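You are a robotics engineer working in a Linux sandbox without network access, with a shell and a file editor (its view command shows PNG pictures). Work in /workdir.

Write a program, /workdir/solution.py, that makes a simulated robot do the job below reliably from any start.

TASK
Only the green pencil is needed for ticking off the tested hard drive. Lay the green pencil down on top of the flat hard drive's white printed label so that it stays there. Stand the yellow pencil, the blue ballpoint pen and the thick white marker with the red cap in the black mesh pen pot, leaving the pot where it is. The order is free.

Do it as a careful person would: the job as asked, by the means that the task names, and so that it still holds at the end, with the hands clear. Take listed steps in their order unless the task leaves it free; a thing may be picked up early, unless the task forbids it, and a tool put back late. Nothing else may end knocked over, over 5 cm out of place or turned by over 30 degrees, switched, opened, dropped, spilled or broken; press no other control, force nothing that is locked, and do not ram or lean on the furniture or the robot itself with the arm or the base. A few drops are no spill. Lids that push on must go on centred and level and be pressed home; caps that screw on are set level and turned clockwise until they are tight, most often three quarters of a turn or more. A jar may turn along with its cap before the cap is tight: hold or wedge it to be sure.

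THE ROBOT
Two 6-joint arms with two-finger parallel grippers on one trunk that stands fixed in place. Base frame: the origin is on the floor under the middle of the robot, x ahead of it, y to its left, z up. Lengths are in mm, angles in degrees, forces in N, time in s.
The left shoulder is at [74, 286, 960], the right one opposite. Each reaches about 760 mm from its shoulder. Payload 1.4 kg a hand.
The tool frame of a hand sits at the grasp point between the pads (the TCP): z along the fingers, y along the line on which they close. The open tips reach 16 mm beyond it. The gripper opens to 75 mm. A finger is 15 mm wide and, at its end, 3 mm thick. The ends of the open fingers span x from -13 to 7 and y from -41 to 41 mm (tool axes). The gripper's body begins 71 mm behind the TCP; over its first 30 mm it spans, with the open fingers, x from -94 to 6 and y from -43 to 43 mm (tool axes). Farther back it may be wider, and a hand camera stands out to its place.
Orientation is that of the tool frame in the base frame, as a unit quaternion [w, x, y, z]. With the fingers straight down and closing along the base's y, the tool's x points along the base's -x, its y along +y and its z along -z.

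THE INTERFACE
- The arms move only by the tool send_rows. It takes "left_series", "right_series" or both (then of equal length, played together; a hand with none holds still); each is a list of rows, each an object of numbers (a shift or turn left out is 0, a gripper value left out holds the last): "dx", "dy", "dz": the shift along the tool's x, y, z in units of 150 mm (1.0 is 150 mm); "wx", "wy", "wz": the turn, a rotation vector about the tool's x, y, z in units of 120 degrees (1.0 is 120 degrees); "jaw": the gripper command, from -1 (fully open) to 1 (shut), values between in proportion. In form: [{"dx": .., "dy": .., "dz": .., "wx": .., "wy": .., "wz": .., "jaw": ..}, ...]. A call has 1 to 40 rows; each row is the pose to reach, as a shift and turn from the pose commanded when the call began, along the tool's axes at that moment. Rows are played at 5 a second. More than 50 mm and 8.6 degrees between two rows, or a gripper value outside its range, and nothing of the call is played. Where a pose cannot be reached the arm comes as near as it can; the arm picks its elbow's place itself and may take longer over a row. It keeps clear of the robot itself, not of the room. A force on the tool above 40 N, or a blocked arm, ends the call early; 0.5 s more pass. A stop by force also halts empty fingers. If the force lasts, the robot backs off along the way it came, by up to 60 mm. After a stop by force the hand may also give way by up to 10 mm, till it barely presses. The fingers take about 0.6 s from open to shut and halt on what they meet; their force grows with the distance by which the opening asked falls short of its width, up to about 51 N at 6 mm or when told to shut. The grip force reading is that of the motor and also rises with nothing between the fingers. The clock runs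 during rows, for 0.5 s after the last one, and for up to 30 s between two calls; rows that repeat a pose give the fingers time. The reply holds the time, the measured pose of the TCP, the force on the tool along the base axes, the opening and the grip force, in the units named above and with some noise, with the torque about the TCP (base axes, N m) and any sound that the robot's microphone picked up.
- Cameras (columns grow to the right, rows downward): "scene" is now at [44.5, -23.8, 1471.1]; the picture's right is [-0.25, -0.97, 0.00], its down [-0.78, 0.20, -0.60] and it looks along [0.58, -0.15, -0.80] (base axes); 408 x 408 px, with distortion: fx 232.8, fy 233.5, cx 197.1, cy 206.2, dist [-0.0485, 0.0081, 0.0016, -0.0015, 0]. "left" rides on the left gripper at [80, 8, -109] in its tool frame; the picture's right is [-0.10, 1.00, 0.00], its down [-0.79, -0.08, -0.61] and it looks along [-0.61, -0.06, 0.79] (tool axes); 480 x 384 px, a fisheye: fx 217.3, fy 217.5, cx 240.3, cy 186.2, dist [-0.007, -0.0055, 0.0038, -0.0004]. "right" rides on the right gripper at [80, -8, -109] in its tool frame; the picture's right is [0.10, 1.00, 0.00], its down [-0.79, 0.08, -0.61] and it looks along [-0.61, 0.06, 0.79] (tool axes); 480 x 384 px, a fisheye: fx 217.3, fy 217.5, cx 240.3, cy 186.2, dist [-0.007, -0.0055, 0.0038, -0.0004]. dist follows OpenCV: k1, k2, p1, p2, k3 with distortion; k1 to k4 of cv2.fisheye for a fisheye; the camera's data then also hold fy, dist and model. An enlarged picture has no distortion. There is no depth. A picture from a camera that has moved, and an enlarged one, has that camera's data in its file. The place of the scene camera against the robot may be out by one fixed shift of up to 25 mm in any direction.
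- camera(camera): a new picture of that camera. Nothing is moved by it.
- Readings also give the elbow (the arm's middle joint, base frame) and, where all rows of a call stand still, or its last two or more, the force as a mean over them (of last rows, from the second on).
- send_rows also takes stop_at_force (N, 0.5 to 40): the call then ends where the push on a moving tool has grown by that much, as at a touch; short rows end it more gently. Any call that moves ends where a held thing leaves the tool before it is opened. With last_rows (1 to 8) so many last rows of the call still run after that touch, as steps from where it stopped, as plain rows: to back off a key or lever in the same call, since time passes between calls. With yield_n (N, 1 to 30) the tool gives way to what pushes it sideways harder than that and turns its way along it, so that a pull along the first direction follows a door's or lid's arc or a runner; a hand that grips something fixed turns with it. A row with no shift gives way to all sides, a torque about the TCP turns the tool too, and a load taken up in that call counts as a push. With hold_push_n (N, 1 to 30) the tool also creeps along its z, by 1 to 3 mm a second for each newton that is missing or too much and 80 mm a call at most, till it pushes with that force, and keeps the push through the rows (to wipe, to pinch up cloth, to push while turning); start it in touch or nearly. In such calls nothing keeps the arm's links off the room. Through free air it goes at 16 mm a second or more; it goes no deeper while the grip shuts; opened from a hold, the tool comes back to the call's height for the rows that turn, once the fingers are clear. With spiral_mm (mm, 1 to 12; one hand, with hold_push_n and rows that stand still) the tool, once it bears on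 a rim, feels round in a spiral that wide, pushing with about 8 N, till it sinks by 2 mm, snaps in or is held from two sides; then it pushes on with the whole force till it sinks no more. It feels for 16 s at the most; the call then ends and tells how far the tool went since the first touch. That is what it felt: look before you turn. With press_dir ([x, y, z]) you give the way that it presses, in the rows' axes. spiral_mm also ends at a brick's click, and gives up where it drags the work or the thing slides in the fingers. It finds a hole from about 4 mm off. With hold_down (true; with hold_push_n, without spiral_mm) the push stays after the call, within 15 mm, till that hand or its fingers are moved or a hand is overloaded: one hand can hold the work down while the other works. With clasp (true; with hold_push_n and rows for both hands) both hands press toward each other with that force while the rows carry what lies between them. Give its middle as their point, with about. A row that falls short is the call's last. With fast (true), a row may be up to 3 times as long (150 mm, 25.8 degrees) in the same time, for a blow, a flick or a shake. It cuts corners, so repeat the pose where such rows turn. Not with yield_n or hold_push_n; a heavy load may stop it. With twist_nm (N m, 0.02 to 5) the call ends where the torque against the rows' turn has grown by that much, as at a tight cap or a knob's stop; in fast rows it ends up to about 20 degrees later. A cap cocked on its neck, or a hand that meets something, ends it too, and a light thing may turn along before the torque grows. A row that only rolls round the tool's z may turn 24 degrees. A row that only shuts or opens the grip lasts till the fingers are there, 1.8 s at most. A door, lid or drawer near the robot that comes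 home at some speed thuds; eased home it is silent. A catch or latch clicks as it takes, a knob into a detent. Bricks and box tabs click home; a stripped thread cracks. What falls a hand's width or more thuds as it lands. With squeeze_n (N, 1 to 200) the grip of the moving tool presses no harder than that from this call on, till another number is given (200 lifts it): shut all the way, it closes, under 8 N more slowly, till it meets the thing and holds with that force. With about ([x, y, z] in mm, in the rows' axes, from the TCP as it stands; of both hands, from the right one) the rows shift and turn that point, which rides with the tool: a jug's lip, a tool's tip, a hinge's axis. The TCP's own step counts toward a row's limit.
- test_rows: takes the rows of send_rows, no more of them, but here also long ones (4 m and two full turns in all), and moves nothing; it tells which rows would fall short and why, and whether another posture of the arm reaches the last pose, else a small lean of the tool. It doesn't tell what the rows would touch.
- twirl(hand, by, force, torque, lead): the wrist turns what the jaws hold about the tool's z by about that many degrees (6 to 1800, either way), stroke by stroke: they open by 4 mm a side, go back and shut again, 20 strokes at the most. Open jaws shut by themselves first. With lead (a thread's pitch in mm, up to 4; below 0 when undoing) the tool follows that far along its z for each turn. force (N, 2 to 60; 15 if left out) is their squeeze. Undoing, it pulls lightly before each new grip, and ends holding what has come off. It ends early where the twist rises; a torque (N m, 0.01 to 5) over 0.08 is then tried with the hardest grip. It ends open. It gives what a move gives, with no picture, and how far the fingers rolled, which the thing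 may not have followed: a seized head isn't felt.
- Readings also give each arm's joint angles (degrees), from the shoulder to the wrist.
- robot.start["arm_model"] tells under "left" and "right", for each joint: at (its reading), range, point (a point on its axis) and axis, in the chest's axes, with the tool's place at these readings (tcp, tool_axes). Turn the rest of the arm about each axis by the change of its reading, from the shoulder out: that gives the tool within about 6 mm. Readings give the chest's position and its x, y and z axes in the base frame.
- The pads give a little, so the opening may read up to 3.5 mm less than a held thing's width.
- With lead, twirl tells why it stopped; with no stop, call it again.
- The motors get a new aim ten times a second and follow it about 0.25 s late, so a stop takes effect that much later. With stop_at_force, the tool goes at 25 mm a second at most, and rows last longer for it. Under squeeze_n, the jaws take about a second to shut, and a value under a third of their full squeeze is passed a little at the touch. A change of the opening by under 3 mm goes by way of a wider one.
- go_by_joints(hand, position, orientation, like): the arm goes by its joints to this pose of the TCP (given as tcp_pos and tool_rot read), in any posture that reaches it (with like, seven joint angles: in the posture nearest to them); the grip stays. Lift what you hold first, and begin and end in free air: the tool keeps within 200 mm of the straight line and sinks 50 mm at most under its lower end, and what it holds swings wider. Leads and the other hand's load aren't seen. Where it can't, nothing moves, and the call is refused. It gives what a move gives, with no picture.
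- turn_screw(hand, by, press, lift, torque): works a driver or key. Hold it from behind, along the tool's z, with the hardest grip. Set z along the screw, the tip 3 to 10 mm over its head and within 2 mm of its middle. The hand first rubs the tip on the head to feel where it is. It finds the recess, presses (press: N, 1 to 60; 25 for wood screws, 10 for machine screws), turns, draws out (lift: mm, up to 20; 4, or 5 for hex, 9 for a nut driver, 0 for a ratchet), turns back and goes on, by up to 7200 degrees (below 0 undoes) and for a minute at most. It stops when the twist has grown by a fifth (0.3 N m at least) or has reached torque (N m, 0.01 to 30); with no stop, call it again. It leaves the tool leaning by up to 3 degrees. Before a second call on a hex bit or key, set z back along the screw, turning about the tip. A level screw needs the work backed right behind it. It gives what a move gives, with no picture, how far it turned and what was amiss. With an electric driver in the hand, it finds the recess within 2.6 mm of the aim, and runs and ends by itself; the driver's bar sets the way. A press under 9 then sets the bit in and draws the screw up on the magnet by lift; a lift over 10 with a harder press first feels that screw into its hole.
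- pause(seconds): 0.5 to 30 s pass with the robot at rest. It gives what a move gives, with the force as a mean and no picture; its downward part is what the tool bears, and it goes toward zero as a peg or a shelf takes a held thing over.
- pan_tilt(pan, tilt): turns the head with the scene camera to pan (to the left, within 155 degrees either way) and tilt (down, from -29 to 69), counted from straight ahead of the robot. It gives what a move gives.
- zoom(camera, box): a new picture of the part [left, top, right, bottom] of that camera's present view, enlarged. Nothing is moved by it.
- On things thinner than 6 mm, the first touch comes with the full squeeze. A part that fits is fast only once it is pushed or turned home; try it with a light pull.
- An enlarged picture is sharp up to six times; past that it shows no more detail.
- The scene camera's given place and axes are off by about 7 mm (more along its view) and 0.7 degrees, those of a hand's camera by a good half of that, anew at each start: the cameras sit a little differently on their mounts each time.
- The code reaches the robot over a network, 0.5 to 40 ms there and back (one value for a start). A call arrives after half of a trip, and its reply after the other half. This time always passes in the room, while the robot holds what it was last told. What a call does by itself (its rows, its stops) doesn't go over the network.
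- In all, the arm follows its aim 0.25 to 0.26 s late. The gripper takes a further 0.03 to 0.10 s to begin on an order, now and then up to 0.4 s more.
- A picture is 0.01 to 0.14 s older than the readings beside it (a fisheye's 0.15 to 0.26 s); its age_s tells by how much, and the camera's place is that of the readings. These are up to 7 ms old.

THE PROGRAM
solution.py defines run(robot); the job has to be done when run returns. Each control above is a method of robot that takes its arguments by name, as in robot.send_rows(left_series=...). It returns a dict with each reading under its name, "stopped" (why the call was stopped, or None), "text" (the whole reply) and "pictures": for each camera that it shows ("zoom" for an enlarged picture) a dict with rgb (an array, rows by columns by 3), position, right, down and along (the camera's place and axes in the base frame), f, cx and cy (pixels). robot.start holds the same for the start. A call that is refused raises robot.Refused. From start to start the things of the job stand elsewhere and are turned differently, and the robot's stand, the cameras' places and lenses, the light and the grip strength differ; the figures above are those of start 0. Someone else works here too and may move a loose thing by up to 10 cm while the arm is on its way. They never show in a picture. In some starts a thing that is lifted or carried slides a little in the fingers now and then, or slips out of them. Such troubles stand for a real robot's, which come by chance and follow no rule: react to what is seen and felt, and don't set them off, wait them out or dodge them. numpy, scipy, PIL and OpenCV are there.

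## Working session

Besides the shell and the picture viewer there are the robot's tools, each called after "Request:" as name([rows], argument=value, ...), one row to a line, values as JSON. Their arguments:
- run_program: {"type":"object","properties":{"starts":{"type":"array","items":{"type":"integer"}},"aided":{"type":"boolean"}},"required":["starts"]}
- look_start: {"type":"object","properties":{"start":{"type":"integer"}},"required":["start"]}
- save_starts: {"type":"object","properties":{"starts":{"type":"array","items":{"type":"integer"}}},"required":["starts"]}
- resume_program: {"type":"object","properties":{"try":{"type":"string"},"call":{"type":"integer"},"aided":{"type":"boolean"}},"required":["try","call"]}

Start 0 reads:
t: 0.0
left_tcp_pos: [268.5, 54.7, 956.7]
left_tool_rot: [0.004, 0.001, 1.0, -0.005]
left_force: [0.1, -0.1, 1.4]
left_wrist_torque: [0.0, 0.01, 0.02]
left_gripper_width: 74.9
left_grip_force: 0.0
left_joint angles: [44.1, 17.0, 0.0, 90.3, 72.0, 89.9, 44.0]
left_elbow: [130.0, 232.1, 1213.1]
right_tcp_pos: [330.2, -213.1, 955.1]
right_tool_rot: [-0.004, 0.001, 1.0, 0.002]
right_force: [-1.4, -0.1, 0.1]
right_wrist_torque: [0.07, 0.01, -0.01]
right_gripper_width: 74.9
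right_grip_force: 0.0
right_joint angles: [15.3, 12.4, 0.0, 96.6, 71.5, 89.7, 15.4]
right_elbow: [133.9, -279.9, 1218.2]
chest position: [0.1, -0.2, 960.0]
chest axes: [[1.0, -0.0002, 0.0], [0.0002, 1.0, 0.0], [0.0, 0.0, 1.0]]
head pan, tilt: [-14.7, 53.4]
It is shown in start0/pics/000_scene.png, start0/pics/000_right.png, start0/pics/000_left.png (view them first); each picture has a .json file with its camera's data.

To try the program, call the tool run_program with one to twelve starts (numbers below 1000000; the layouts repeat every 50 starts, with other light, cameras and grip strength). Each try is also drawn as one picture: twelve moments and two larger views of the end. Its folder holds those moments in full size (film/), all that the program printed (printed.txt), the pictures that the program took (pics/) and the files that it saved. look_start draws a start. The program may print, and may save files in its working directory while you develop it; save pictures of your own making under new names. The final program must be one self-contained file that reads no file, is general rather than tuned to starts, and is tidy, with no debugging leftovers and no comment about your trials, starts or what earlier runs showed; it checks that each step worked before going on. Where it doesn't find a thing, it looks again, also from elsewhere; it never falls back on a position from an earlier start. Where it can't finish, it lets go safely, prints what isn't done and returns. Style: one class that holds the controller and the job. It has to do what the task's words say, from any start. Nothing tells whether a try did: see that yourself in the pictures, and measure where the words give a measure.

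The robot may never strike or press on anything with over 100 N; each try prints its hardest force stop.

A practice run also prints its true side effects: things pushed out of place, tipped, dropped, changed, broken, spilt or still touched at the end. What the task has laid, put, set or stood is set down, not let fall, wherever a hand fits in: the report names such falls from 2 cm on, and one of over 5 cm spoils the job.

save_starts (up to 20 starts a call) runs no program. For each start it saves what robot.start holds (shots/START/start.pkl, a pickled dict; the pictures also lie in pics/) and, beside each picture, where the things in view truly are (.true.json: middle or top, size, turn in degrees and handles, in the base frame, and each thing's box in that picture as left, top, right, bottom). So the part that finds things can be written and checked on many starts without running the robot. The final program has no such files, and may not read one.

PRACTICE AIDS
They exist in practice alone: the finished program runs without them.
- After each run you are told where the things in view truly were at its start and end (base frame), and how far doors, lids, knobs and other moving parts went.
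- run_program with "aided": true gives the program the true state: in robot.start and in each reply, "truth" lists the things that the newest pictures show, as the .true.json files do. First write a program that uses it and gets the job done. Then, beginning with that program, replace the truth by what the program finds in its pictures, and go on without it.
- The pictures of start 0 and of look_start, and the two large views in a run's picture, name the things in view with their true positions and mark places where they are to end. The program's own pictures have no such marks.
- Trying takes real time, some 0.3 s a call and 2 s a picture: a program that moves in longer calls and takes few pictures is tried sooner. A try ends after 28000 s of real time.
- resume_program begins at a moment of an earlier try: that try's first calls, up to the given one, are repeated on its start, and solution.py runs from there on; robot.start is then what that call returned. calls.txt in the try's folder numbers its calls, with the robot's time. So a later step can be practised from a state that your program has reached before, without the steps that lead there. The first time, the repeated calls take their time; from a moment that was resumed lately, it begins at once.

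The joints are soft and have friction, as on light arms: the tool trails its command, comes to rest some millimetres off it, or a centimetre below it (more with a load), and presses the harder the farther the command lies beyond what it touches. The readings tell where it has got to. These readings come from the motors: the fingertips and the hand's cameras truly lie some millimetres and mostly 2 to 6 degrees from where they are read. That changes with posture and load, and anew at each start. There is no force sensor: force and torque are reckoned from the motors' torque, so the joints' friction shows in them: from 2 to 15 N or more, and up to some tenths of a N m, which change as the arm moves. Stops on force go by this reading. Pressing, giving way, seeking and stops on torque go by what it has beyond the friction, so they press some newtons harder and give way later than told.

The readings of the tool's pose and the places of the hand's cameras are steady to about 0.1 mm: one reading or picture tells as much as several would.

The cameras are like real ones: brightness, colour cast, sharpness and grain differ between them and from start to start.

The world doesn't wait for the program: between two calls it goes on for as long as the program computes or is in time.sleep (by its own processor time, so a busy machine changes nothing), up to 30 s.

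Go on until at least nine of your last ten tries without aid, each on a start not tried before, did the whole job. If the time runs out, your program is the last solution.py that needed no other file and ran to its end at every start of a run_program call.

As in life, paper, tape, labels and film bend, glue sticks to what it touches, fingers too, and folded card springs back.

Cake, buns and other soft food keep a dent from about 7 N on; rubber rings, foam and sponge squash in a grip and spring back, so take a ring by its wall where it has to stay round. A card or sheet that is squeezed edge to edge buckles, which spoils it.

```bash
cd /workdir; ls -laR . | head -50; cat start0/pics/*.json; nproc; python3 -c "import cv2, scipy, numpy; print(cv2.__version__, scipy.__version__, numpy.__version__)"; pip list 2>/dev/null
```

```text
.:
total 16
drwxr-xr-x  4 agent agent 4096 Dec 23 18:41 .
drwxr-xr-x 22 root  root  4096 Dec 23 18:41 ..
drwxr-xr-x  2 agent agent 4096 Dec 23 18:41 pics
drwxr-xr-x  3 agent agent 4096 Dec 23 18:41 start0

./pics:
total 8
drwxr-xr-x 2 agent agent 4096 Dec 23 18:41 .
drwxr-xr-x 4 agent agent 4096 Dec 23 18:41 ..

./start0:
total 12
drwxr-xr-x 3 agent agent 4096 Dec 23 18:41 .
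drwxr-xr-x 4 agent agent 4096 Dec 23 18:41 ..
drwxr-xr-x 2 agent agent 4096 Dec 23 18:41 pics

./start0/pics:
total 764
drwxr-xr-x 2 agent agent   4096 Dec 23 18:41 .
drwxr-xr-x 3 agent agent   4096 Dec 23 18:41 ..
-rw-r--r-- 1 agent agent    273 Jan  1  1970 000_left.json
-rw-r--r-- 1 agent agent 272324 Jan  1  1970 000_left.png
-rw-r--r-- 1 agent agent    273 Jan  1  1970 000_right.json
-rw-r--r-- 1 agent agent 252182 Jan  1  1970 000_right.png
-rw-r--r-- 1 agent agent    274 Jan  1  1970 000_scene.json
-rw-r--r-- 1 agent agent 232075 Jan  1  1970 000_scene.png
{"position": [187.6, 64.1, 1065.5], "right": [0.0978, 0.9952, -0.0104], "down": [0.7825, -0.0705, 0.6187], "along": [0.615, -0.0686, -0.7856], "f": 217.3, "cx": 240.3, "cy": 186.2, "fy": 217.5, "dist": [-0.007, -0.0055, 0.0038, -0.0004], "model": "fisheye", "age_s": 0.207}{"position": [250.3, -222.1, 1065.8], "right": [-0.098, 0.9951, 0.0038], "down": [0.7929, 0.0757, 0.6047], "along": [0.6014, 0.0622, -0.7965], "f": 217.3, "cx": 240.3, "cy": 186.2, "fy": 217.5, "dist": [-0.007, -0.0055, 0.0038, -0.0004], "model": "fisheye", "age_s": 0.205}{"position": [44.5, -23.8, 1471.1], "right": [-0.254, -0.9672, 0.0], "down": [-0.7764, 0.2039, -0.5963], "along": [0.5767, -0.1515, -0.8028], "f": 232.8, "cx": 197.1, "cy": 206.2, "fy": 233.5, "dist": [-0.0485, 0.0081, 0.0016, -0.0015, 0], "model": "radial", "age_s": 0.034}2
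4.12.0 1.16.1 2.3.5
```

View /workdir/start0/pics/000_scene.png

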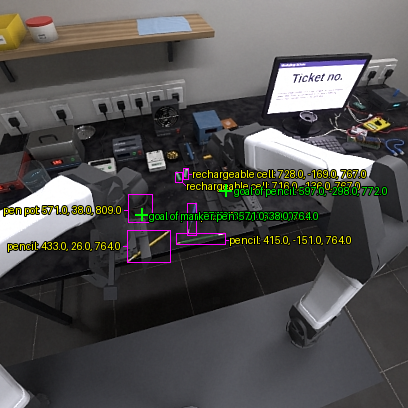

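View /workdir/start0/pics/000_right.png

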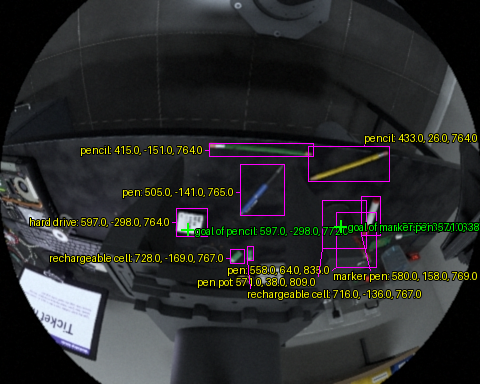

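View /workdir/start0/pics/000_left.png

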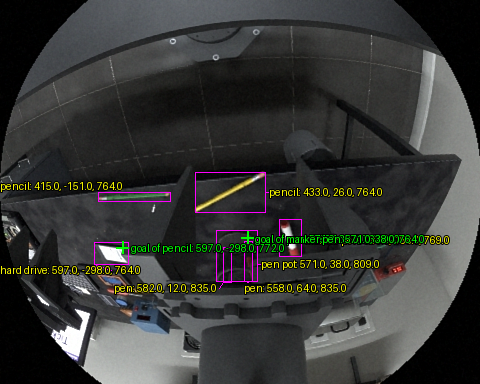

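Request:
save_starts(starts=[0,1,2,3,4,5,6,7,8,9,10,11,12,13,14,15,16,17,18,19])

```text
shots/0: start.pkl, pics/000_scene.true.json, pics/000_right.true.json, pics/000_left.true.json
shots/1: start.pkl, pics/000_scene.true.json, pics/000_right.true.json, pics/000_left.true.json
shots/2: start.pkl, pics/000_scene.true.json, pics/000_right.true.json, pics/000_left.true.json
shots/3: start.pkl, pics/000_scene.true.json, pics/000_right.true.json, pics/000_left.true.json
shots/4: start.pkl, pics/000_scene.true.json, pics/000_right.true.json, pics/000_left.true.json
shots/5: start.pkl, pics/000_scene.true.json, pics/000_right.true.json, pics/000_left.true.json
shots/6: start.pkl, pics/000_scene.true.json, pics/000_right.true.json, pics/000_left.true.json
shots/7: start.pkl, pics/000_scene.true.json, pics/000_right.true.json, pics/000_left.true.json
shots/8: start.pkl, pics/000_scene.true.json, pics/000_right.true.json, pics/000_left.true.json
shots/9: start.pkl, pics/000_scene.true.json, pics/000_right.true.json, pics/000_left.true.json
shots/10: start.pkl, pics/000_scene.true.json, pics/000_right.true.json, pics/000_left.true.json
shots/11: start.pkl, pics/000_scene.true.json, pics/000_right.true.json, pics/000_left.true.json
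shots/12: start.pkl, pics/000_scene.true.json, pics/000_right.true.json, pics/000_left.true.json
shots/13: start.pkl, pics/000_scene.true.json, pics/000_right.true.json, pics/000_left.true.json
shots/14: start.pkl, pics/000_scene.true.json, pics/000_right.true.json, pics/000_left.true.json
shots/15: start.pkl, pics/000_scene.true.json, pics/000_right.true.json, pics/000_left.true.json
shots/16: start.pkl, pics/000_scene.true.json, pics/000_right.true.json, pics/000_left.true.json
shots/17: start.pkl, pics/000_scene.true.json, pics/000_right.true.json, pics/000_left.true.json
shots/18: start.pkl, pics/000_scene.true.json, pics/000_right.true.json, pics/000_left.true.json
shots/19: start.pkl, pics/000_scene.true.json, pics/000_right.true.json, pics/000_left.true.json
```

Request:
look_start(start=1)

```text
t: 0.0
left_tcp_pos: [324.6, 84.4, 956.1]
left_tool_rot: [0.004, 0.0, 1.0, 0.0]
left_force: [-0.8, -0.1, 0.8]
left_wrist_torque: [0.0, 0.03, 0.01]
left_gripper_width: 75.1
left_grip_force: 0.0
left_joint angles: [35.0, 22.8, 0.0, 82.4, 74.4, 90.3, 35.1]
left_elbow: [159.9, 230.1, 1202.9]
right_tcp_pos: [231.7, -495.8, 1014.9]
right_tool_rot: [-0.001, 0.0, 1.0, -0.006]
right_force: [0.3, -0.3, -0.5]
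right_wrist_torque: [-0.02, 0.01, -0.01]
right_gripper_width: 75.1
right_grip_force: 0.0
right_joint angles: [-41.9, 4.2, 0.0, 92.3, 83.1, 90.6, -41.9]
right_elbow: [88.9, -326.0, 1223.1]
chest position: [0.0, 0.1, 960.1]
chest axes: [[1.0, -0.0002, 0.0], [0.0002, 1.0, 0.0], [0.0, 0.0, 1.0]]
head pan, tilt: [-6.4, 47.4]
pictures: runs/002_start1/pics/000_scene.png, runs/002_start1/pics/000_right.png, runs/002_start1/pics/000_left.png
```

```bash
cd /workdir; cat shots/0/pics/000_scene.true.json | python3 -m json.tool --compact; echo; cat shots/0/pics/000_right.true.json; echo; python3 -c "
import pickle
d=pickle.load(open('shots/0/start.pkl','rb'))
for k,v in d.items():
    if k=='pictures':
        for c,p in v.items(): print(c,{a:(b if a!='rgb' else b.shape) for a,b in p.items()})
    else: print(k,repr(v))
"; ls shots/0/pics
```

```text
{"time_s":0.0,"things":[{"name":"pencil","centre":[415.0,-151.0,764.0],"size":[172.0,8.0,8.0],"yaw":88.0,"tilt":0,"foot_top_z":[760.0,768.0],"box":[176,233,225,244]},{"name":"hard drive","centre":[597.0,-298.0,764.0],"size":[100.0,70.0,9.0],"yaw":80.0,"tilt":0,"foot_top_z":[760.0,769.0]},{"name":"pencil","centre":[433.0,26.0,764.0],"size":[172.0,8.0,8.0],"yaw":-63.0,"tilt":0,"foot_top_z":[760.0,768.0],"box":[127,230,170,262]},{"name":"pot of pens","top":[571.0,38.0,764.0],"size":[55.0,55.0],"yaw":174.0},{"name":"pen","centre":[505.0,-141.0,765.0],"size":[142.0,12.0,10.0],"yaw":154.0,"tilt":0,"foot_top_z":[760.0,770.0],"box":[187,203,196,235]},{"name":"marker pen","centre":[580.0,158.0,769.0],"size":[135.0,20.0,18.0],"yaw":16.0,"tilt":0,"foot_top_z":[760.0,778.0]},{"name":"pen","centre":[558.0,64.0,835.0],"size":[142.0,12.0,10.0],"yaw":-66.0,"tilt":83,"foot_top_z":[763.0,906.0]},{"name":"pen","centre":[582.0,12.0,835.0],"size":[142.0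,12.0,10.0],"yaw":110.0,"tilt":91,"foot_top_z":[763.0,906.0]},{"name":"pen pot","centre":[571.0,38.0,809.0],"size":[80.0,80.0,98.0],"yaw":174.0,"tilt":0,"foot_top_z":[760.0,858.0],"box":[128,194,152,222]},{"name":"rechargeable cell","centre":[716.0,-136.0,767.0],"size":[14.0,50.0,14.0],"yaw":-82.0,"tilt":0,"foot_top_z":[760.0,774.0],"box":[175,172,182,182]},{"name":"rechargeable cell","centre":[728.0,-169.0,767.0],"size":[14.0,50.0,14.0],"yaw":-113.0,"tilt":0,"foot_top_z":[760.0,774.0],"box":[183,168,188,179]}]}

{"time_s": 0.0, "things": [{"name": "pencil", "centre": [415.0, -151.0, 764.0], "size": [172.0, 8.0, 8.0], "yaw": 88.0, "tilt": 0, "foot_top_z": [760.0, 768.0], "box": [209, 143, 313, 156]}, {"name": "hard drive", "centre": [597.0, -298.0, 764.0], "size": [100.0, 70.0, 9.0], "yaw": 80.0, "tilt": 0, "foot_top_z": [760.0, 769.0], "box": [176, 208, 207, 236]}, {"name": "pencil", "centre": [433.0, 26.0, 764.0], "size": [172.0, 8.0, 8.0], "yaw": -63.0, "tilt": 0, "foot_top_z": [760.0, 768.0], "box": [308, 146, 389, 181]}, {"name": "pot of pens", "top": [571.0, 38.0, 764.0], "size": [55.0, 55.0], "yaw": 174.0}, {"name": "pen", "centre": [505.0, -141.0, 765.0], "size": [142.0, 12.0, 10.0], "yaw": 154.0, "tilt": 0, "foot_top_z": [760.0, 770.0], "box": [240, 164, 284, 215]}, {"name": "marker pen", "centre": [580.0, 158.0, 769.0], "size": [135.0, 20.0, 18.0], "yaw": 16.0, "tilt": 0, "foot_top_z": [760.0, 778.0], "box": [361, 196, 380, 235]}, {"name": "pen", "centre": [558.0, 64.0, 835.0], "size": [142.0, 12.0, 10.0], "yaw": -66.0, "tilt": 83, "foot_top_z": [763.0, 906.0], "box": [336, 212, 376, 267]}, {"name": "pen", "centre": [582.0, 12.0, 835.0], "size": [142.0, 12.0, 10.0], "yaw": 110.0, "tilt": 91, "foot_top_z": [763.0, 906.0]}, {"name": "pen pot", "centre": [571.0, 38.0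, 809.0], "size": [80.0, 80.0, 98.0], "yaw": 174.0, "tilt": 0, "foot_top_z": [760.0, 858.0], "box": [322, 200, 366, 248]}, {"name": "rechargeable cell", "centre": [716.0, -136.0, 767.0], "size": [14.0, 50.0, 14.0], "yaw": -82.0, "tilt": 0, "foot_top_z": [760.0, 774.0], "box": [247, 246, 253, 260]}, {"name": "rechargeable cell", "centre": [728.0, -169.0, 767.0], "size": [14.0, 50.0, 14.0], "yaw": -113.0, "tilt": 0, "foot_top_z": [760.0, 774.0], "box": [230, 249, 244, 263]}]}
stopped None
text 't: 0.0\nleft_tcp_pos: [268.5, 54.7, 956.7]\nleft_tool_rot: [0.004, 0.001, 1.0, -0.005]\nleft_force: [0.1, -0.1, 1.4]\nleft_wrist_torque: [0.0, 0.01, 0.02]\nleft_gripper_width: 74.9\nleft_grip_force: 0.0\nleft_joint angles: [44.1, 17.0, 0.0, 90.3, 72.0, 89.9, 44.0]\nleft_elbow: [130.0, 232.1, 1213.1]\nright_tcp_pos: [330.2, -213.1, 955.1]\nright_tool_rot: [-0.004, 0.001, 1.0, 0.002]\nright_force: [-1.4, -0.1, 0.1]\nright_wrist_torque: [0.07, 0.01, -0.01]\nright_gripper_width: 74.9\nright_grip_force: 0.0\nright_joint angles: [15.3, 12.4, 0.0, 96.6, 71.5, 89.7, 15.4]\nright_elbow: [133.9, -279.9, 1218.2]\nchest position: [0.1, -0.2, 960.0]\nchest axes: [[1.0, -0.0002, 0.0], [0.0002, 1.0, 0.0], [0.0, 0.0, 1.0]]\nhead pan, tilt: [-14.7, 53.4]'
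t 0.0
left_tcp_pos [268.5, 54.7, 956.7]
left_tool_rot [0.004, 0.001, 1.0, -0.005]
left_force [0.1, -0.1, 1.4]
left_wrist_torque [0.0, 0.01, 0.02]
left_gripper_width 74.9
left_grip_force 0.0
left_joint angles [44.1, 17.0, 0.0, 90.3, 72.0, 89.9, 44.0]
left_elbow [130.0, 232.1, 1213.1]
right_tcp_pos [330.2, -213.1, 955.1]
right_tool_rot [-0.004, 0.001, 1.0, 0.002]
right_force [-1.4, -0.1, 0.1]
right_wrist_torque [0.07, 0.01, -0.01]
right_gripper_width 74.9
right_grip_force 0.0
right_joint angles [15.3, 12.4, 0.0, 96.6, 71.5, 89.7, 15.4]
right_elbow [133.9, -279.9, 1218.2]
chest position [0.1, -0.2, 960.0]
chest axes [[1.0, -0.0002, 0.0], [0.0002, 1.0, 0.0], [0.0, 0.0, 1.0]]
head pan, tilt [-14.7, 53.4]
scene {'position': array([  44.5,  -23.8, 1471.1]), 'right': array([-0.254 , -0.9672,  0.    ]), 'down': array([-0.7764,  0.2039, -0.5963]), 'along': array([ 0.5767, -0.1515, -0.8028]), 'f': 232.8, 'cx': 197.1, 'cy': 206.2, 'fy': 233.5, 'dist': array([-0.0485,  0.0081,  0.0016, -0.0015,  0.    ]), 'model': 'radial', 'age_s': 0.034, 'rgb': (408, 408, 3)}
right {'position': array([ 250.3, -222.1, 1065.8]), 'right': array([-0.098 ,  0.9951,  0.0038]), 'down': array([0.7929, 0.0757, 0.6047]), 'along': array([ 0.6014,  0.0622, -0.7965]), 'f': 217.3, 'cx': 240.3, 'cy': 186.2, 'fy': 217.5, 'dist': array([-0.007 , -0.0055,  0.0038, -0.0004]), 'model': 'fisheye', 'age_s': 0.205, 'rgb': (384, 480, 3)}
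left {'position': array([ 187.6,   64.1, 1065.5]), 'right': array([ 0.0978,  0.9952, -0.0104]), 'down': array([ 0.7825, -0.0705,  0.6187]), 'along': array([ 0.615 , -0.0686, -0.7856]), 'f': 217.3, 'cx': 240.3, 'cy': 186.2, 'fy': 217.5, 'dist': array([-0.007 , -0.0055,  0.0038, -0.0004]), 'model': 'fisheye', 'age_s': 0.207, 'rgb': (384, 480, 3)}
arm_model {'left': {'at': [44.13, 16.95, 0.0, 90.28, 71.99, 89.92, 44.03], 'range': [[-148.0, 173.0], [-88.0, 118.0], [0.0, 0.0], [2.0, 175.0], [-88.0, 88.0], [2.0, 178.0], [-118.0, 118.0]], 'point': [[60.0, 300.0, -40.9], [74.3, 286.1, 0.0], [74.3, 286.1, 0.0], [129.6, 232.4, 252.5], [310.3, 57.1, 237.3], [339.4, 28.9, 163.8], [311.3, 56.1, 128.0]], 'axis': [[0.0, 0.0, -1.0], [0.6963, 0.7177, 0.0], [0.0, 0.0, 0.0], [0.6963, 0.7177, 0.0], [0.6963, 0.7177, 0.0], [0.7176, -0.6963, 0.0135], [-0.0087, 0.0105, 0.9999]], 'slides': [False, False, False, False, False, False, False], 'tcp': [268.5, 54.8, -3.4], 'tool_axes': [[-1.0, 0.0019, -0.0087], [0.002, 0.9999, -0.0105], [0.0087, -0.0105, -0.9999]]}, 'right': {'at': [15.3, 12.38, 0.0, 96.56, 71.49, 89.69, 15.35], 'range': [[-148.0, 173.0], [-88.0, 118.0], [0.0, 0.0], [2.0, 175.0], [-88.0, 88.0], [2.0, 178.0], [-118.0, 118.0]], 'point': [[60.0, -300.0, -40.9], [79.3, -294.7, 0.0], [79.3, -294.7, 0.0], [133.9, -279.8, 257.9], [376.2, -213.5, 235.1], [413.7, -203.2, 160.8], [375.3, -213.5, 125.8]], 'axis': [[0.0, 0.0, 1.0], [-0.2639, 0.9645, 0.0], [0.0, 0.0, 0.0], [-0.2639, 0.9645, 0.0], [-0.2639, 0.9645, 0.0], [-0.9645, -0.2639, 0.0076], [-0.0087, 0.0032, -1.0]], 'slides': [False, False, False, False, False, False, False], 'tcp': [330.2, -213.1, -4.8], 'tool_axes': [[-1.0, 0.0009, 0.0087], [0.0009, 1.0, 0.0032], [-0.0087, 0.0032, -1.0]]}}
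000_left.json
000_left.png
000_left.true.json
000_right.json
000_right.png
000_right.true.json
000_scene.json
000_scene.png
000_scene.true.json
```

View /workdir/runs/002_start1/pics/000_scene.png

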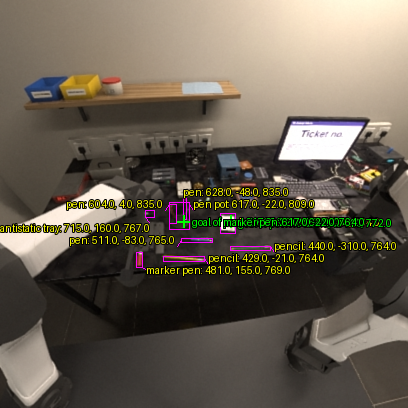

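Request:
save_starts(starts=[20,21,22,23,24,25,26,27,28,29])

```text
shots/20: start.pkl, pics/000_scene.true.json, pics/000_right.true.json, pics/000_left.true.json
shots/21: start.pkl, pics/000_scene.true.json, pics/000_right.true.json, pics/000_left.true.json
shots/22: start.pkl, pics/000_scene.true.json, pics/000_right.true.json, pics/000_left.true.json
shots/23: start.pkl, pics/000_scene.true.json, pics/000_right.true.json, pics/000_left.true.json
shots/24: start.pkl, pics/000_scene.true.json, pics/000_right.true.json, pics/000_left.true.json
shots/25: start.pkl, pics/000_scene.true.json, pics/000_right.true.json, pics/000_left.true.json
shots/26: start.pkl, pics/000_scene.true.json, pics/000_right.true.json, pics/000_left.true.json
shots/27: start.pkl, pics/000_scene.true.json, pics/000_right.true.json, pics/000_left.true.json
shots/28: start.pkl, pics/000_scene.true.json, pics/000_right.true.json, pics/000_left.true.json
shots/29: start.pkl, pics/000_scene.true.json, pics/000_right.true.json, pics/000_left.true.json
```

```bash
cd /workdir; mkdir -p dev view; cat > dev/layouts.py <<'E'
import json,pickle,sys,glob,os
for s in range(30):
    if not os.path.exists(f'shots/{s}'): continue
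    th={}
    for c in ['scene','left','right']:
        for t in json.load(open(f'shots/{s}/pics/000_{c}.true.json'))['things']:
            if 'centre' in t: th[(t['name'],tuple(t['centre']))]=t
    d=pickle.load(open(f'shots/{s}/start.pkl','rb'))
    print('==',s,'L',d['left_tcp_pos'],'R',d['right_tcp_pos'],d['head pan, tilt'],d['pictures']['scene']['position'],d['pictures']['scene']['f'],d['pictures']['left']['f'], d['pictures']['scene']['rgb'].shape)
    print('   ','; '.join(f"{t['name']} {[int(v) for v in t['centre']]} y{int(t['yaw'])}"+(f" t{t['tilt']}" if t['tilt'] else '') for k,t in sorted(th.items())))
E
python3 dev/layouts.py
```

```text
== 0 L [268.5, 54.7, 956.7] R [330.2, -213.1, 955.1] [-14.7, 53.4] [  44.5  -23.8 1471.1] 232.8 217.3 (408, 408, 3)
    hard drive [597, -298, 764] y80; marker pen [580, 158, 769] y16; pen [505, -141, 765] y154; pen [558, 64, 835] y-66 t83; pen [582, 12, 835] y110 t91; pen pot [571, 38, 809] y174; pencil [415, -151, 764] y88; pencil [433, 26, 764] y-63; rechargeable cell [716, -136, 767] y-82; rechargeable cell [728, -169, 767] y-113
== 1 L [324.6, 84.4, 956.1] R [231.7, -495.8, 1014.9] [-6.4, 47.4] [  55.1  -11.2 1481.3] 188.8 217.3 (408, 408, 3)Traceback (most recent call last):
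  File "/workdir/dev/layouts.py", line 10, in <module>
    print('   ','; '.join(f"{t['name']} {[int(v) for v in t['centre']]} y{int(t['yaw'])}"+(f" t{t['tilt']}" if t['tilt'] else '') for k,t in sorted(th.items())))
                ~~~~~~~~~^^^^^^^^^^^^^^^^^^^^^^^^^^^^^^^^^^^^^^^^^^^^^^^^^^^^^^^^^^^^^^^^^^^^^^^^^^^^^^^^^^^^^^^^^^^^^^^^^^^^^^^^^^^^^^^^^^^^^^^^^^^^^^^^^^^^^^^
  File "/workdir/dev/layouts.py", line 10, in <genexpr>
    print('   ','; '.join(f"{t['name']} {[int(v) for v in t['centre']]} y{int(t['yaw'])}"+(f" t{t['tilt']}" if t['tilt'] else '') for k,t in sorted(th.items())))
                                                                              ~^^^^^^^
KeyError: 'yaw'
```

```bash
cd /workdir; sed -i "s/int(t\['yaw'\])/t.get('yaw')/; s/if t\['tilt'\] else/if t.get('tilt') else/" dev/layouts.py; python3 dev/layouts.py
```

```text
== 0 L [268.5, 54.7, 956.7] R [330.2, -213.1, 955.1] [-14.7, 53.4] [  44.5  -23.8 1471.1] 232.8 217.3 (408, 408, 3)
    hard drive [597, -298, 764] y80.0; marker pen [580, 158, 769] y16.0; pen [505, -141, 765] y154.0; pen [558, 64, 835] y-66.0 t83; pen [582, 12, 835] y110.0 t91; pen pot [571, 38, 809] y174.0; pencil [415, -151, 764] y88.0; pencil [433, 26, 764] y-63.0; rechargeable cell [716, -136, 767] y-82.0; rechargeable cell [728, -169, 767] y-113.0
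== 1 L [324.6, 84.4, 956.1] R [231.7, -495.8, 1014.9] [-6.4, 47.4] [  55.1  -11.2 1481.3] 188.8 217.3 (408, 408, 3)
    antistatic tray [715, 160, 767] y-90.0; hard drive [583, -244, 764] y167.0; laptop fan wheel [499, -704, 785] yNone; marker pen [481, 155, 769] y-180.0; memory module [696, 162, 765] y-90.0; pen [511, -83, 765] y79.0; pen [604, 4, 835] y-66.0 t83; pen [628, -48, 835] y110.0 t91; pen pot [617, -22, 809] y174.0; pencil [429, -21, 764] y78.0; pencil [440, -310, 764] y86.0
== 2 L [313.9, 114.9, 989.6] R [267.6, -454.7, 1003.8] [5.1, 50.5] [  51.3    8.6 1475.8] 179.5 217.3 (408, 408, 3)
    hard drive [667, -122, 764] y87.0; laptop fan wheel [549, -655, 785] yNone; marker pen [497, 256, 769] y-35.0; pen [585, -22, 765] y104.0; pen [630, 199, 835] y62.0 t91; pen [653, 251, 835] y-114.0 t83; pen pot [642, 224, 809] y126.0; pencil [498, 81, 764] y92.0; pencil [593, -284, 764] y35.0
== 3 L [342.5, 198.3, 955.4] R [316.5, -107.8, 981.6] [5.7, 55.0] [  44.6    9.  1468.4] 206.7 217.3 (408, 408, 3)
    antistatic tray [715, 210, 767] y-90.0; green circuit board [716, 348, 765] y-71.0; hard drive [561, -191, 764] y-143.0; marker pen [499, 340, 769] y-51.0; memory module [696, 212, 765] y-90.0; memory module [734, 206, 765] y-90.0; pen [533, -36, 765] y93.0; pen [614, 40, 835] y73.0 t83; pen [630, 95, 835] y-111.0 t91; pen pot [621, 68, 809] y-47.0; pencil [431, 151, 764] y-94.0; pencil [451, -193, 764] y83.0
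== 4 L [305.7, 127.9, 956.5] R [248.8, -481.6, 990.1] [0.5, 48.4] [5.4500e+01 8.0000e-01 1.4796e+03] 228.7 217.3 (408, 408, 3)
    hard drive [568, -295, 764] y-40.0; laptop fan wheel [499, -704, 785] yNone; marker pen [478, 284, 769] y126.0; memory module [696, 162, 765] y-90.0; pen [535, -125, 765] y-75.0; pen [569, 13, 835] y34.0 t91; pen [614, 48, 835] y-142.0 t83; pen pot [592, 30, 809] y98.0; pencil [447, 131, 764] y128.0; pencil [478, -309, 764] y-92.0
== 5 L [350.1, 184.2, 955.8] R [267.5, -459.9, 983.7] [9.4, 48.5] [  52.9   16.4 1479.3] 217.3 217.3 (408, 408, 3)
    hard drive [680, -53, 764] y-82.0; laptop fan wheel [549, -655, 785] yNone; marker pen [599, 236, 769] y57.0; memory module [746, 212, 765] y-90.0; pen [565, -23, 765] y-90.0; pen [642, 52, 835] y51.0 t83; pen [677, 96, 835] y-133.0 t91; pen pot [659, 75, 809] y-69.0; pencil [494, 68, 764] y-59.0; pencil [604, -232, 764] y13.0
== 6 L [319.6, 100.8, 981.2] R [245.3, -482.9, 1021.0] [0.0, 61.7] [3.4300e+01 1.0000e-01 1.4583e+03] 213.5 217.3 (408, 408, 3)
    hard drive [603, -256, 764] y1.0; laptop fan wheel [499, -704, 785] yNone; marker pen [490, 211, 769] y-118.0; memory module [696, 162, 765] y-90.0; pen [554, -78, 765] y150.0; pen [554, 63, 835] y11.0 t83; pen [610, 75, 835] y-173.0 t91; pen pot [582, 70, 809] y-109.0; pencil [445, 48, 764] y-46.0; pencil [488, -312, 764] y-103.0
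== 7 L [350.6, 180.5, 955.5] R [261.7, -460.3, 993.7] [6.1, 54.6] [  45.2    9.6 1469.1] 207.8 217.3 (408, 408, 3)
    antistatic tray [665, 210, 767] y-90.0; green circuit board [666, 348, 765] y-71.0; hard drive [518, -289, 764] y147.0; laptop fan wheel [449, -654, 785] yNone; marker pen [492, 330, 769] y77.0; memory module [443, -790, 782] y-96.0; memory module [646, 212, 765] y-90.0; memory module [684, 206, 765] y-90.0; pen [481, -34, 765] y85.0; pen [539, 165, 835] y-89.0 t83; pen [540, 108, 835] y87.0 t91; pen pot [540, 136, 809] y151.0; pencil [394, -183, 764] y98.0; pencil [436, 57, 764] y0.0; solder reel [588, -568, 793] y-90.0
== 8 L [311.9, 114.9, 995.2] R [254.4, -96.0, 1007.4] [-6.8, 59.1] [  38.2  -10.1 1462.2] 184.2 217.3 (408, 408, 3)
    hard drive [595, -220, 764] y-142.0; marker pen [573, 267, 769] y-114.0; pen [444, -1, 765] y58.0; pen [548, 122, 835] y-73.0 t91; pen [568, 68, 835] y111.0 t83; pen pot [557, 95, 809] y-9.0; pencil [480, 189, 764] y-81.0; pencil [482, -276, 764] y-66.0
== 9 L [311.8, 120.0, 955.4] R [304.1, -136.4, 955.6] [2.6, 63.3] [  31.6    3.5 1456.2] 182.9 217.3 (408, 408, 3)
    antistatic tray [665, 210, 767] y-90.0; dust brush [624, -392, 765] y90.0; hard drive [583, -171, 764] y-79.0; marker pen [428, 242, 769] y28.0; memory module [646, 212, 765] y-90.0; memory module [684, 206, 765] y-90.0; pen [471, -143, 765] y99.0; pen [567, -19, 835] y17.0 t91; pen [620, 1, 835] y-159.0 t83; pen pot [594, -10, 809] y81.0; pencil [389, 84, 764] y70.0; pencil [398, -101, 764] y115.0; rechargeable cell [666, -86, 767] y-82.0; rechargeable cell [678, -119, 767] y-113.0
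== 10 L [351.2, 181.2, 955.7] R [262.9, -459.6, 1008.2] [1.4, 62.0] [  33.9    2.  1458.1] 207.5 217.3 (408, 408, 3)
    antistatic tray [715, 210, 767] y-90.0; green circuit board [716, 348, 765] y-71.0; hard drive [616, -177, 764] y-59.0; laptop fan wheel [499, -654, 785] yNone; marker pen [479, 313, 769] y165.0; memory module [696, 212, 765] y-90.0; memory module [734, 206, 765] y-90.0; pen [430, -32, 765] y80.0; pen [588, -42, 835] y50.0 t91; pen [621, 4, 835] y-126.0 t83; pen pot [605, -20, 809] y114.0; pencil [480, -126, 764] y79.0; pencil [582, 78, 764] y-13.0
== 11 L [377.0, 263.7, 955.7] R [280.6, -437.1, 1016.6] [9.4, 61.9] [  32.9   13.1 1458.1] 229.0 217.3 (408, 408, 3)
    antistatic tray [715, 260, 767] y-90.0; cleaning swab [685, 512, 763] y-87.0 t1; green circuit board [716, 398, 765] y-71.0; hard drive [615, -126, 764] y-84.0; laptop fan wheel [499, -604, 785] yNone; marker pen [438, 332, 769] y-92.0; memory module [696, 262, 765] y-90.0; memory module [734, 256, 765] y-90.0; pen [579, 133, 765] y165.0; pen [588, 232, 835] y70.0 t83; pen [608, 285, 835] y-114.0 t91; pen pot [597, 259, 809] y-50.0; pencil [438, 29, 764] y-83.0; pencil [537, -236, 764] y-25.0; solder reel [638, -518, 793] y-90.0
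== 12 L [308.8, 124.1, 955.9] R [246.7, -481.7, 1001.1] [-7.3, 59.4] [  37.6  -10.7 1461.8] 189.8 217.3 (408, 408, 3)
    antistatic tray [665, 210, 767] y-90.0; hard drive [596, -171, 764] y94.0; laptop fan wheel [449, -654, 785] yNone; marker pen [456, 233, 769] y-74.0; memory module [443, -790, 782] y-96.0; memory module [453, -791, 786] y-96.0; memory module [646, 212, 765] y-90.0; memory module [684, 206, 765] y-90.0; pen [433, -120, 765] y-167.0; pen [557, 0, 835] y-72.0 t83; pen [575, -54, 835] y104.0 t91; pen pot [567, -27, 809] y168.0; pencil [449, 84, 764] y-24.0; pencil [464, -281, 764] y-136.0; solder reel [588, -568, 793] y-90.0
== 13 L [351.0, 180.1, 956.2] R [288.9, -428.1, 954.0] [9.8, 61.0] [  34.4   13.9 1459.4] 187.6 217.3 (408, 408, 3)
    antistatic tray [715, 260, 767] y-90.0; drive caddy [617, -644, 785] y-96.0; hard drive [593, -46, 764] y113.0; laptop fan wheel [499, -604, 785] yNone; marker pen [495, 381, 769] y-167.0; memory module [494, -740, 782] y-96.0; memory module [504, -741, 786] y-96.0; memory module [696, 262, 765] y-90.0; pen [505, 39, 765] y-82.0; pen [583, 126, 835] y3.0 t91; pen [639, 134, 835] y-173.0 t83; pen pot [611, 129, 809] y67.0; pencil [451, 230, 764] y-115.0; pencil [468, -203, 764] y-144.0; solder reel [638, -518, 793] y-90.0
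== 14 L [291.0, 163.2, 1002.5] R [277.6, -443.7, 979.2] [-3.3, 59.3] [  38.3   -4.8 1461.8] 200.6 217.3 (408, 408, 3)
    hard drive [590, -60, 764] y-39.0; laptop fan wheel [499, -654, 785] yNone; marker pen [536, 375, 769] y-176.0; pen [589, 37, 765] y178.0; pen [590, 142, 835] y-58.0 t83; pen [620, 93, 835] y118.0 t91; pen pot [606, 118, 809] y-178.0; pencil [478, 144, 764] y86.0; pencil [540, -275, 764] y-129.0; solder reel [638, -568, 793] y-90.0
== 15 L [313.1, 121.5, 955.6] R [267.5, -459.0, 955.1] [-8.5, 54.1] [  45.5  -13.6 1469.9] 177.1 217.3 (408, 408, 3)
    antistatic tray [715, 160, 767] y-90.0; hard drive [555, -272, 764] y-27.0; laptop fan wheel [499, -704, 785] yNone; marker pen [493, 290, 769] y-167.0; memory module [696, 162, 765] y-90.0; pen [564, -42, 765] y14.0; pen [568, 194, 835] y-29.0 t83; pen [618, 166, 835] y147.0 t91; pen pot [594, 181, 809] y-149.0; pencil [431, -169, 764] y-118.0 t9; pencil [450, 77, 764] y68.0; solder reel [638, -618, 793] y-90.0
== 16 L [333.1, 213.7, 987.5] R [323.1, -83.3, 955.4] [0.1, 57.7] [4.1000e+01 2.0000e-01 1.4643e+03] 189.9 217.3 (408, 408, 3)
    antistatic tray [665, 210, 767] y-90.0; cleaning swab [635, 462, 763] y-87.0 t1; green circuit board [666, 348, 765] y-71.0; hard drive [544, -200, 764] y-178.0; marker pen [472, 323, 769] y-108.0; memory module [646, 212, 765] y-90.0; memory module [684, 206, 765] y-90.0; pen [500, 179, 835] y25.0 t91; pen [547, -79, 765] y-101.0; pen [549, 207, 835] y-151.0 t83; pen pot [525, 192, 809] y89.0; pencil [396, -130, 764] y130.0; pencil [410, 94, 764] y58.0; rechargeable cell [666, -86, 767] y-82.0; rechargeable cell [678, -119, 767] y-113.0
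== 17 L [340.9, 196.5, 955.7] R [268.1, -452.7, 1002.8] [3.1, 62.4] [  33.2    4.2 1457.5] 208.2 217.3 (408, 408, 3)
    antistatic tray [715, 210, 767] y-90.0; hard drive [612, -74, 764] y158.0; laptop fan wheel [499, -654, 785] yNone; marker pen [497, 284, 769] y-74.0; memory module [696, 212, 765] y-90.0; memory module [734, 206, 765] y-90.0; pen [502, -27, 765] y85.0; pen [523, 89, 835] y23.0 t83; pen [575, 112, 835] y-161.0 t91; pen pot [549, 102, 809] y-97.0; pencil [469, 113, 764] y91.0; pencil [498, -254, 764] y-152.0; solder reel [638, -568, 793] y-90.0
== 18 L [317.9, 98.1, 955.8] R [318.3, -531.7, 956.7] [-3.6, 57.5] [  41.1   -5.5 1464.6] 199.3 217.3 (408, 408, 3)
    drive caddy [616, -694, 785] y-96.0; hard drive [571, -227, 764] y88.0; laptop [533, -784, 780] y-96.0; laptop fan wheel [499, -654, 785] yNone; laptop lid [534, -784, 764] yNone; marker pen [506, 320, 769] y12.0; memory module [493, -790, 782] y-96.0; memory module [503, -791, 786] y-96.0; pen [551, -58, 765] y-22.0; pen [627, 78, 835] y-64.0 t83; pen [653, 27, 835] y112.0 t91; pen pot [641, 53, 809] y176.0; pencil [423, -9, 764] y84.0; pencil [466, -205, 764] y-69.0; solder reel [638, -568, 793] y-90.0
== 19 L [328.6, 218.7, 954.9] R [263.8, -68.5, 1000.9] [9.4, 61.0] [  34.5   13.3 1459.4] 194.6 217.3 (408, 408, 3)
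    antistatic tray [665, 260, 767] y-90.0; green circuit board [666, 398, 765] y-71.0; hard drive [440, -75, 764] y11.0; marker pen [463, 372, 769] y104.0; memory module [646, 262, 765] y-90.0; memory module [684, 256, 765] y-90.0; pen [528, 153, 835] y52.0 t91; pen [547, 20, 765] y91.0; pen [559, 200, 835] y-124.0 t83; pen pot [544, 176, 809] y116.0; pencil [365, 159, 764] y-98.0; pencil [405, -237, 764] y131.0
== 20 L [260.3, 76.3, 1019.7] R [339.1, -202.7, 980.9] [-0.1, 54.3] [ 4.6100e+01 -1.0000e-01  1.4695e+03] 235.2 217.3 (408, 408, 3)
    dust brush [674, -392, 765] y90.0; hard drive [580, -248, 764] y-167.0; marker pen [565, 237, 769] y128.0; pen [577, -71, 765] y172.0; pen [597, 19, 835] y64.0 t91; pen [618, 72, 835] y-112.0 t83; pen pot [608, 45, 809] y128.0; pencil [472, -29, 764] y-84.0; pencil [562, -158, 764] y5.0
== 21 L [309.8, 130.7, 1010.9] R [292.1, -160.5, 1024.0] [-3.4, 49.3] [  53.    -5.8 1477.9] 202.1 217.3 (408, 408, 3)
    antistatic tray [665, 210, 767] y-90.0; hard drive [520, -232, 764] y85.0; marker pen [459, 202, 769] y-90.0; memory module [646, 212, 765] y-90.0; memory module [684, 206, 765] y-90.0; pen [462, -68, 765] y100.0; pen [561, 15, 835] y45.0 t91; pen [598, 58, 835] y-131.0 t83; pen pot [580, 36, 809] y109.0; pencil [376, 126, 764] y-91.0; pencil [378, -218, 764] y-66.0
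== 22 L [300.9, 142.4, 1022.7] R [310.7, -121.2, 998.8] [9.8, 59.7] [  36.5   14.3 1461.2] 215.0 217.3 (408, 408, 3)
    hard drive [580, -204, 764] y69.0; marker pen [465, 302, 769] y59.0; pen [583, -20, 835] y-12.0 t91; pen [593, 67, 765] y-7.0; pen [640, -28, 835] y172.0 t83; pen pot [611, -25, 809] y52.0; pencil [474, -198, 764] y-102.0; pencil [520, 123, 764] y-15.0
== 23 L [258.7, 83.8, 1015.3] R [260.8, -461.5, 1013.1] [6.7, 49.8] [  51.9   11.5 1477. ] 194.0 217.3 (408, 408, 3)
    hard drive [591, -207, 764] y50.0; laptop fan wheel [499, -654, 785] yNone; marker pen [533, 366, 769] y164.0; pen [589, 131, 835] y-76.0 t91; pen [607, 77, 835] y108.0 t83; pen [610, -56, 765] y126.0; pen pot [597, 104, 809] y-12.0; pencil [447, 4, 764] y64.0; pencil [462, -199, 764] y61.0
== 24 L [265.9, 67.4, 1002.2] R [345.9, -187.9, 955.5] [-18.3, 49.1] [  48.5  -31.2 1478.2] 184.2 217.3 (408, 408, 3)
    blue power board [680, -330, 779] y-90.0; board holder [680, -330, 770] y-90.0; dust brush [624, -392, 765] y90.0; hard drive [550, -253, 764] y91.0; iron cord [720, -205, 771] yNone; marker pen [516, 167, 769] y10.0; pen [559, -55, 765] y57.0; pen [579, 50, 835] y85.0 t91; pen [579, 107, 835] y-91.0 t83; pen pot [580, 78, 809] y149.0; pencil [411, -34, 764] y165.0 t9; pencil [451, -288, 764] y62.0; rechargeable cell [666, -86, 767] y-82.0; rechargeable cell [678, -119, 767] y-113.0
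== 25 L [355.3, 168.7, 956.2] R [348.6, -184.3, 955.6] [2.8, 58.9] [  38.9    4.1 1462.4] 179.9 217.3 (408, 408, 3)
    antistatic tray [665, 160, 767] y-90.0; cleaning swab [635, 412, 763] y-87.0 t1; green circuit board [666, 298, 765] y-71.0; hard drive [498, -156, 764] y-177.0; marker pen [433, 295, 769] y170.0; memory module [646, 162, 765] y-90.0; memory module [684, 156, 765] y-90.0; pen [524, 52, 835] y74.0 t83; pen [540, 107, 835] y-110.0 t91; pen [583, -51, 765] y-170.0; pen pot [531, 80, 809] y-46.0; pencil [412, 56, 764] y-79.0; pencil [451, -283, 764] y122.0; rechargeable cell [666, -136, 767] y-82.0; rechargeable cell [678, -169, 767] y-113.0
== 26 L [262.7, 74.1, 1001.4] R [250.0, -479.3, 1001.7] [-0.9, 48.2] [  54.7   -1.6 1479.8] 231.2 217.3 (408, 408, 3)
    hard drive [548, -237, 764] y-164.0; laptop fan wheel [499, -704, 785] yNone; marker pen [536, 301, 769] y-156.0; pen [506, 27, 835] y47.0 t83; pen [545, 69, 835] y-137.0 t91; pen [566, -70, 765] y169.0; pen pot [525, 49, 809] y-73.0; pencil [434, 31, 764] y-82.0; pencil [497, -325, 764] y-4.0
== 27 L [322.8, 229.6, 955.5] R [317.3, -101.1, 956.0] [16.4, 51.5] [  46.3   27.3 1474.2] 211.3 217.3 (408, 408, 3)
    antistatic tray [715, 260, 767] y-90.0; hard drive [545, -89, 764] y53.0; marker pen [502, 406, 769] y131.0; memory module [696, 262, 765] y-90.0; pen [497, 267, 835] y-21.0 t83; pen [550, 247, 835] y155.0 t91; pen [617, 24, 765] y-179.0; pen pot [524, 258, 809] y-141.0; pencil [411, -122, 764] y-83.0; pencil [455, 68, 764] y60.0; rechargeable cell [716, -36, 767] y-82.0
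== 28 L [310.9, 127.6, 955.7] R [310.8, -543.7, 957.8] [-1.2, 62.4] [  33.2   -1.7 1457.4] 192.1 217.3 (408, 408, 3)
    drive caddy [666, -744, 785] y-96.0; hard drive [661, -240, 764] y31.0; laptop fan wheel [549, -705, 785] yNone; laptop lid [584, -834, 764] yNone; marker pen [623, 304, 769] y155.0; memory module [543, -840, 782] y-96.0; memory module [553, -841, 786] y-96.0; pen [597, 148, 835] y-38.0 t91; pen [634, -123, 765] y18.0; pen [645, 117, 835] y146.0 t83; pen pot [620, 132, 809] y26.0; pencil [511, 16, 764] y69.0; pencil [512, -344, 764] y-176.0 t9; solder reel [688, -618, 793] y-90.0
== 29 L [318.3, 97.8, 955.9] R [357.2, -168.7, 955.7] [-3.1, 48.7] [  54.    -5.4 1478.9] 209.0 217.3 (408, 408, 3)
    antistatic tray [665, 160, 767] y-90.0; dust brush [624, -442, 765] y90.0; hard drive [547, -265, 764] y-119.0; iron cord [720, -255, 771] yNone; marker pen [541, 296, 769] y-120.0; memory module [646, 162, 765] y-90.0; memory module [684, 156, 765] y-90.0; pen [515, -140, 765] y-153.0; pen [531, -3, 835] y64.0 t83; pen [556, 48, 835] y-120.0 t91; pen pot [543, 23, 809] y-56.0; pencil [390, -355, 764] y-77.0; pencil [412, 79, 764] y67.0; rechargeable cell [666, -136, 767] y-82.0; rechargeable cell [678, -169, 767] y-113.0
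```

```bash
cd /workdir; cat > dev/mont.py <<'E'
import pickle,sys,cv2,numpy as np
ims=[]
for s in map(int,sys.argv[2:]):
    d=pickle.load(open(f'shots/{s}/start.pkl','rb'))
    ims.append(cv2.resize(d['pictures']['scene']['rgb'][60:330],None,fx=2,fy=2,interpolation=cv2.INTER_CUBIC)[:,:,::-1])
rows=[np.hstack(ims[i:i+2]) for i in range(0,len(ims),2)]
cv2.imwrite(sys.argv[1],np.vstack(rows))
E
python3 dev/mont.py view/m.png 4 11 15 26; python3 - <<'E'
import pickle,cv2,numpy as np
d=pickle.load(open('shots/0/start.pkl','rb'))
cv2.imwrite('view/r.png',cv2.resize(d['pictures']['right']['rgb'],None,fx=3,fy=3,interpolation=cv2.INTER_CUBIC)[:,:,::-1])
E
```

```text
(no output)
```

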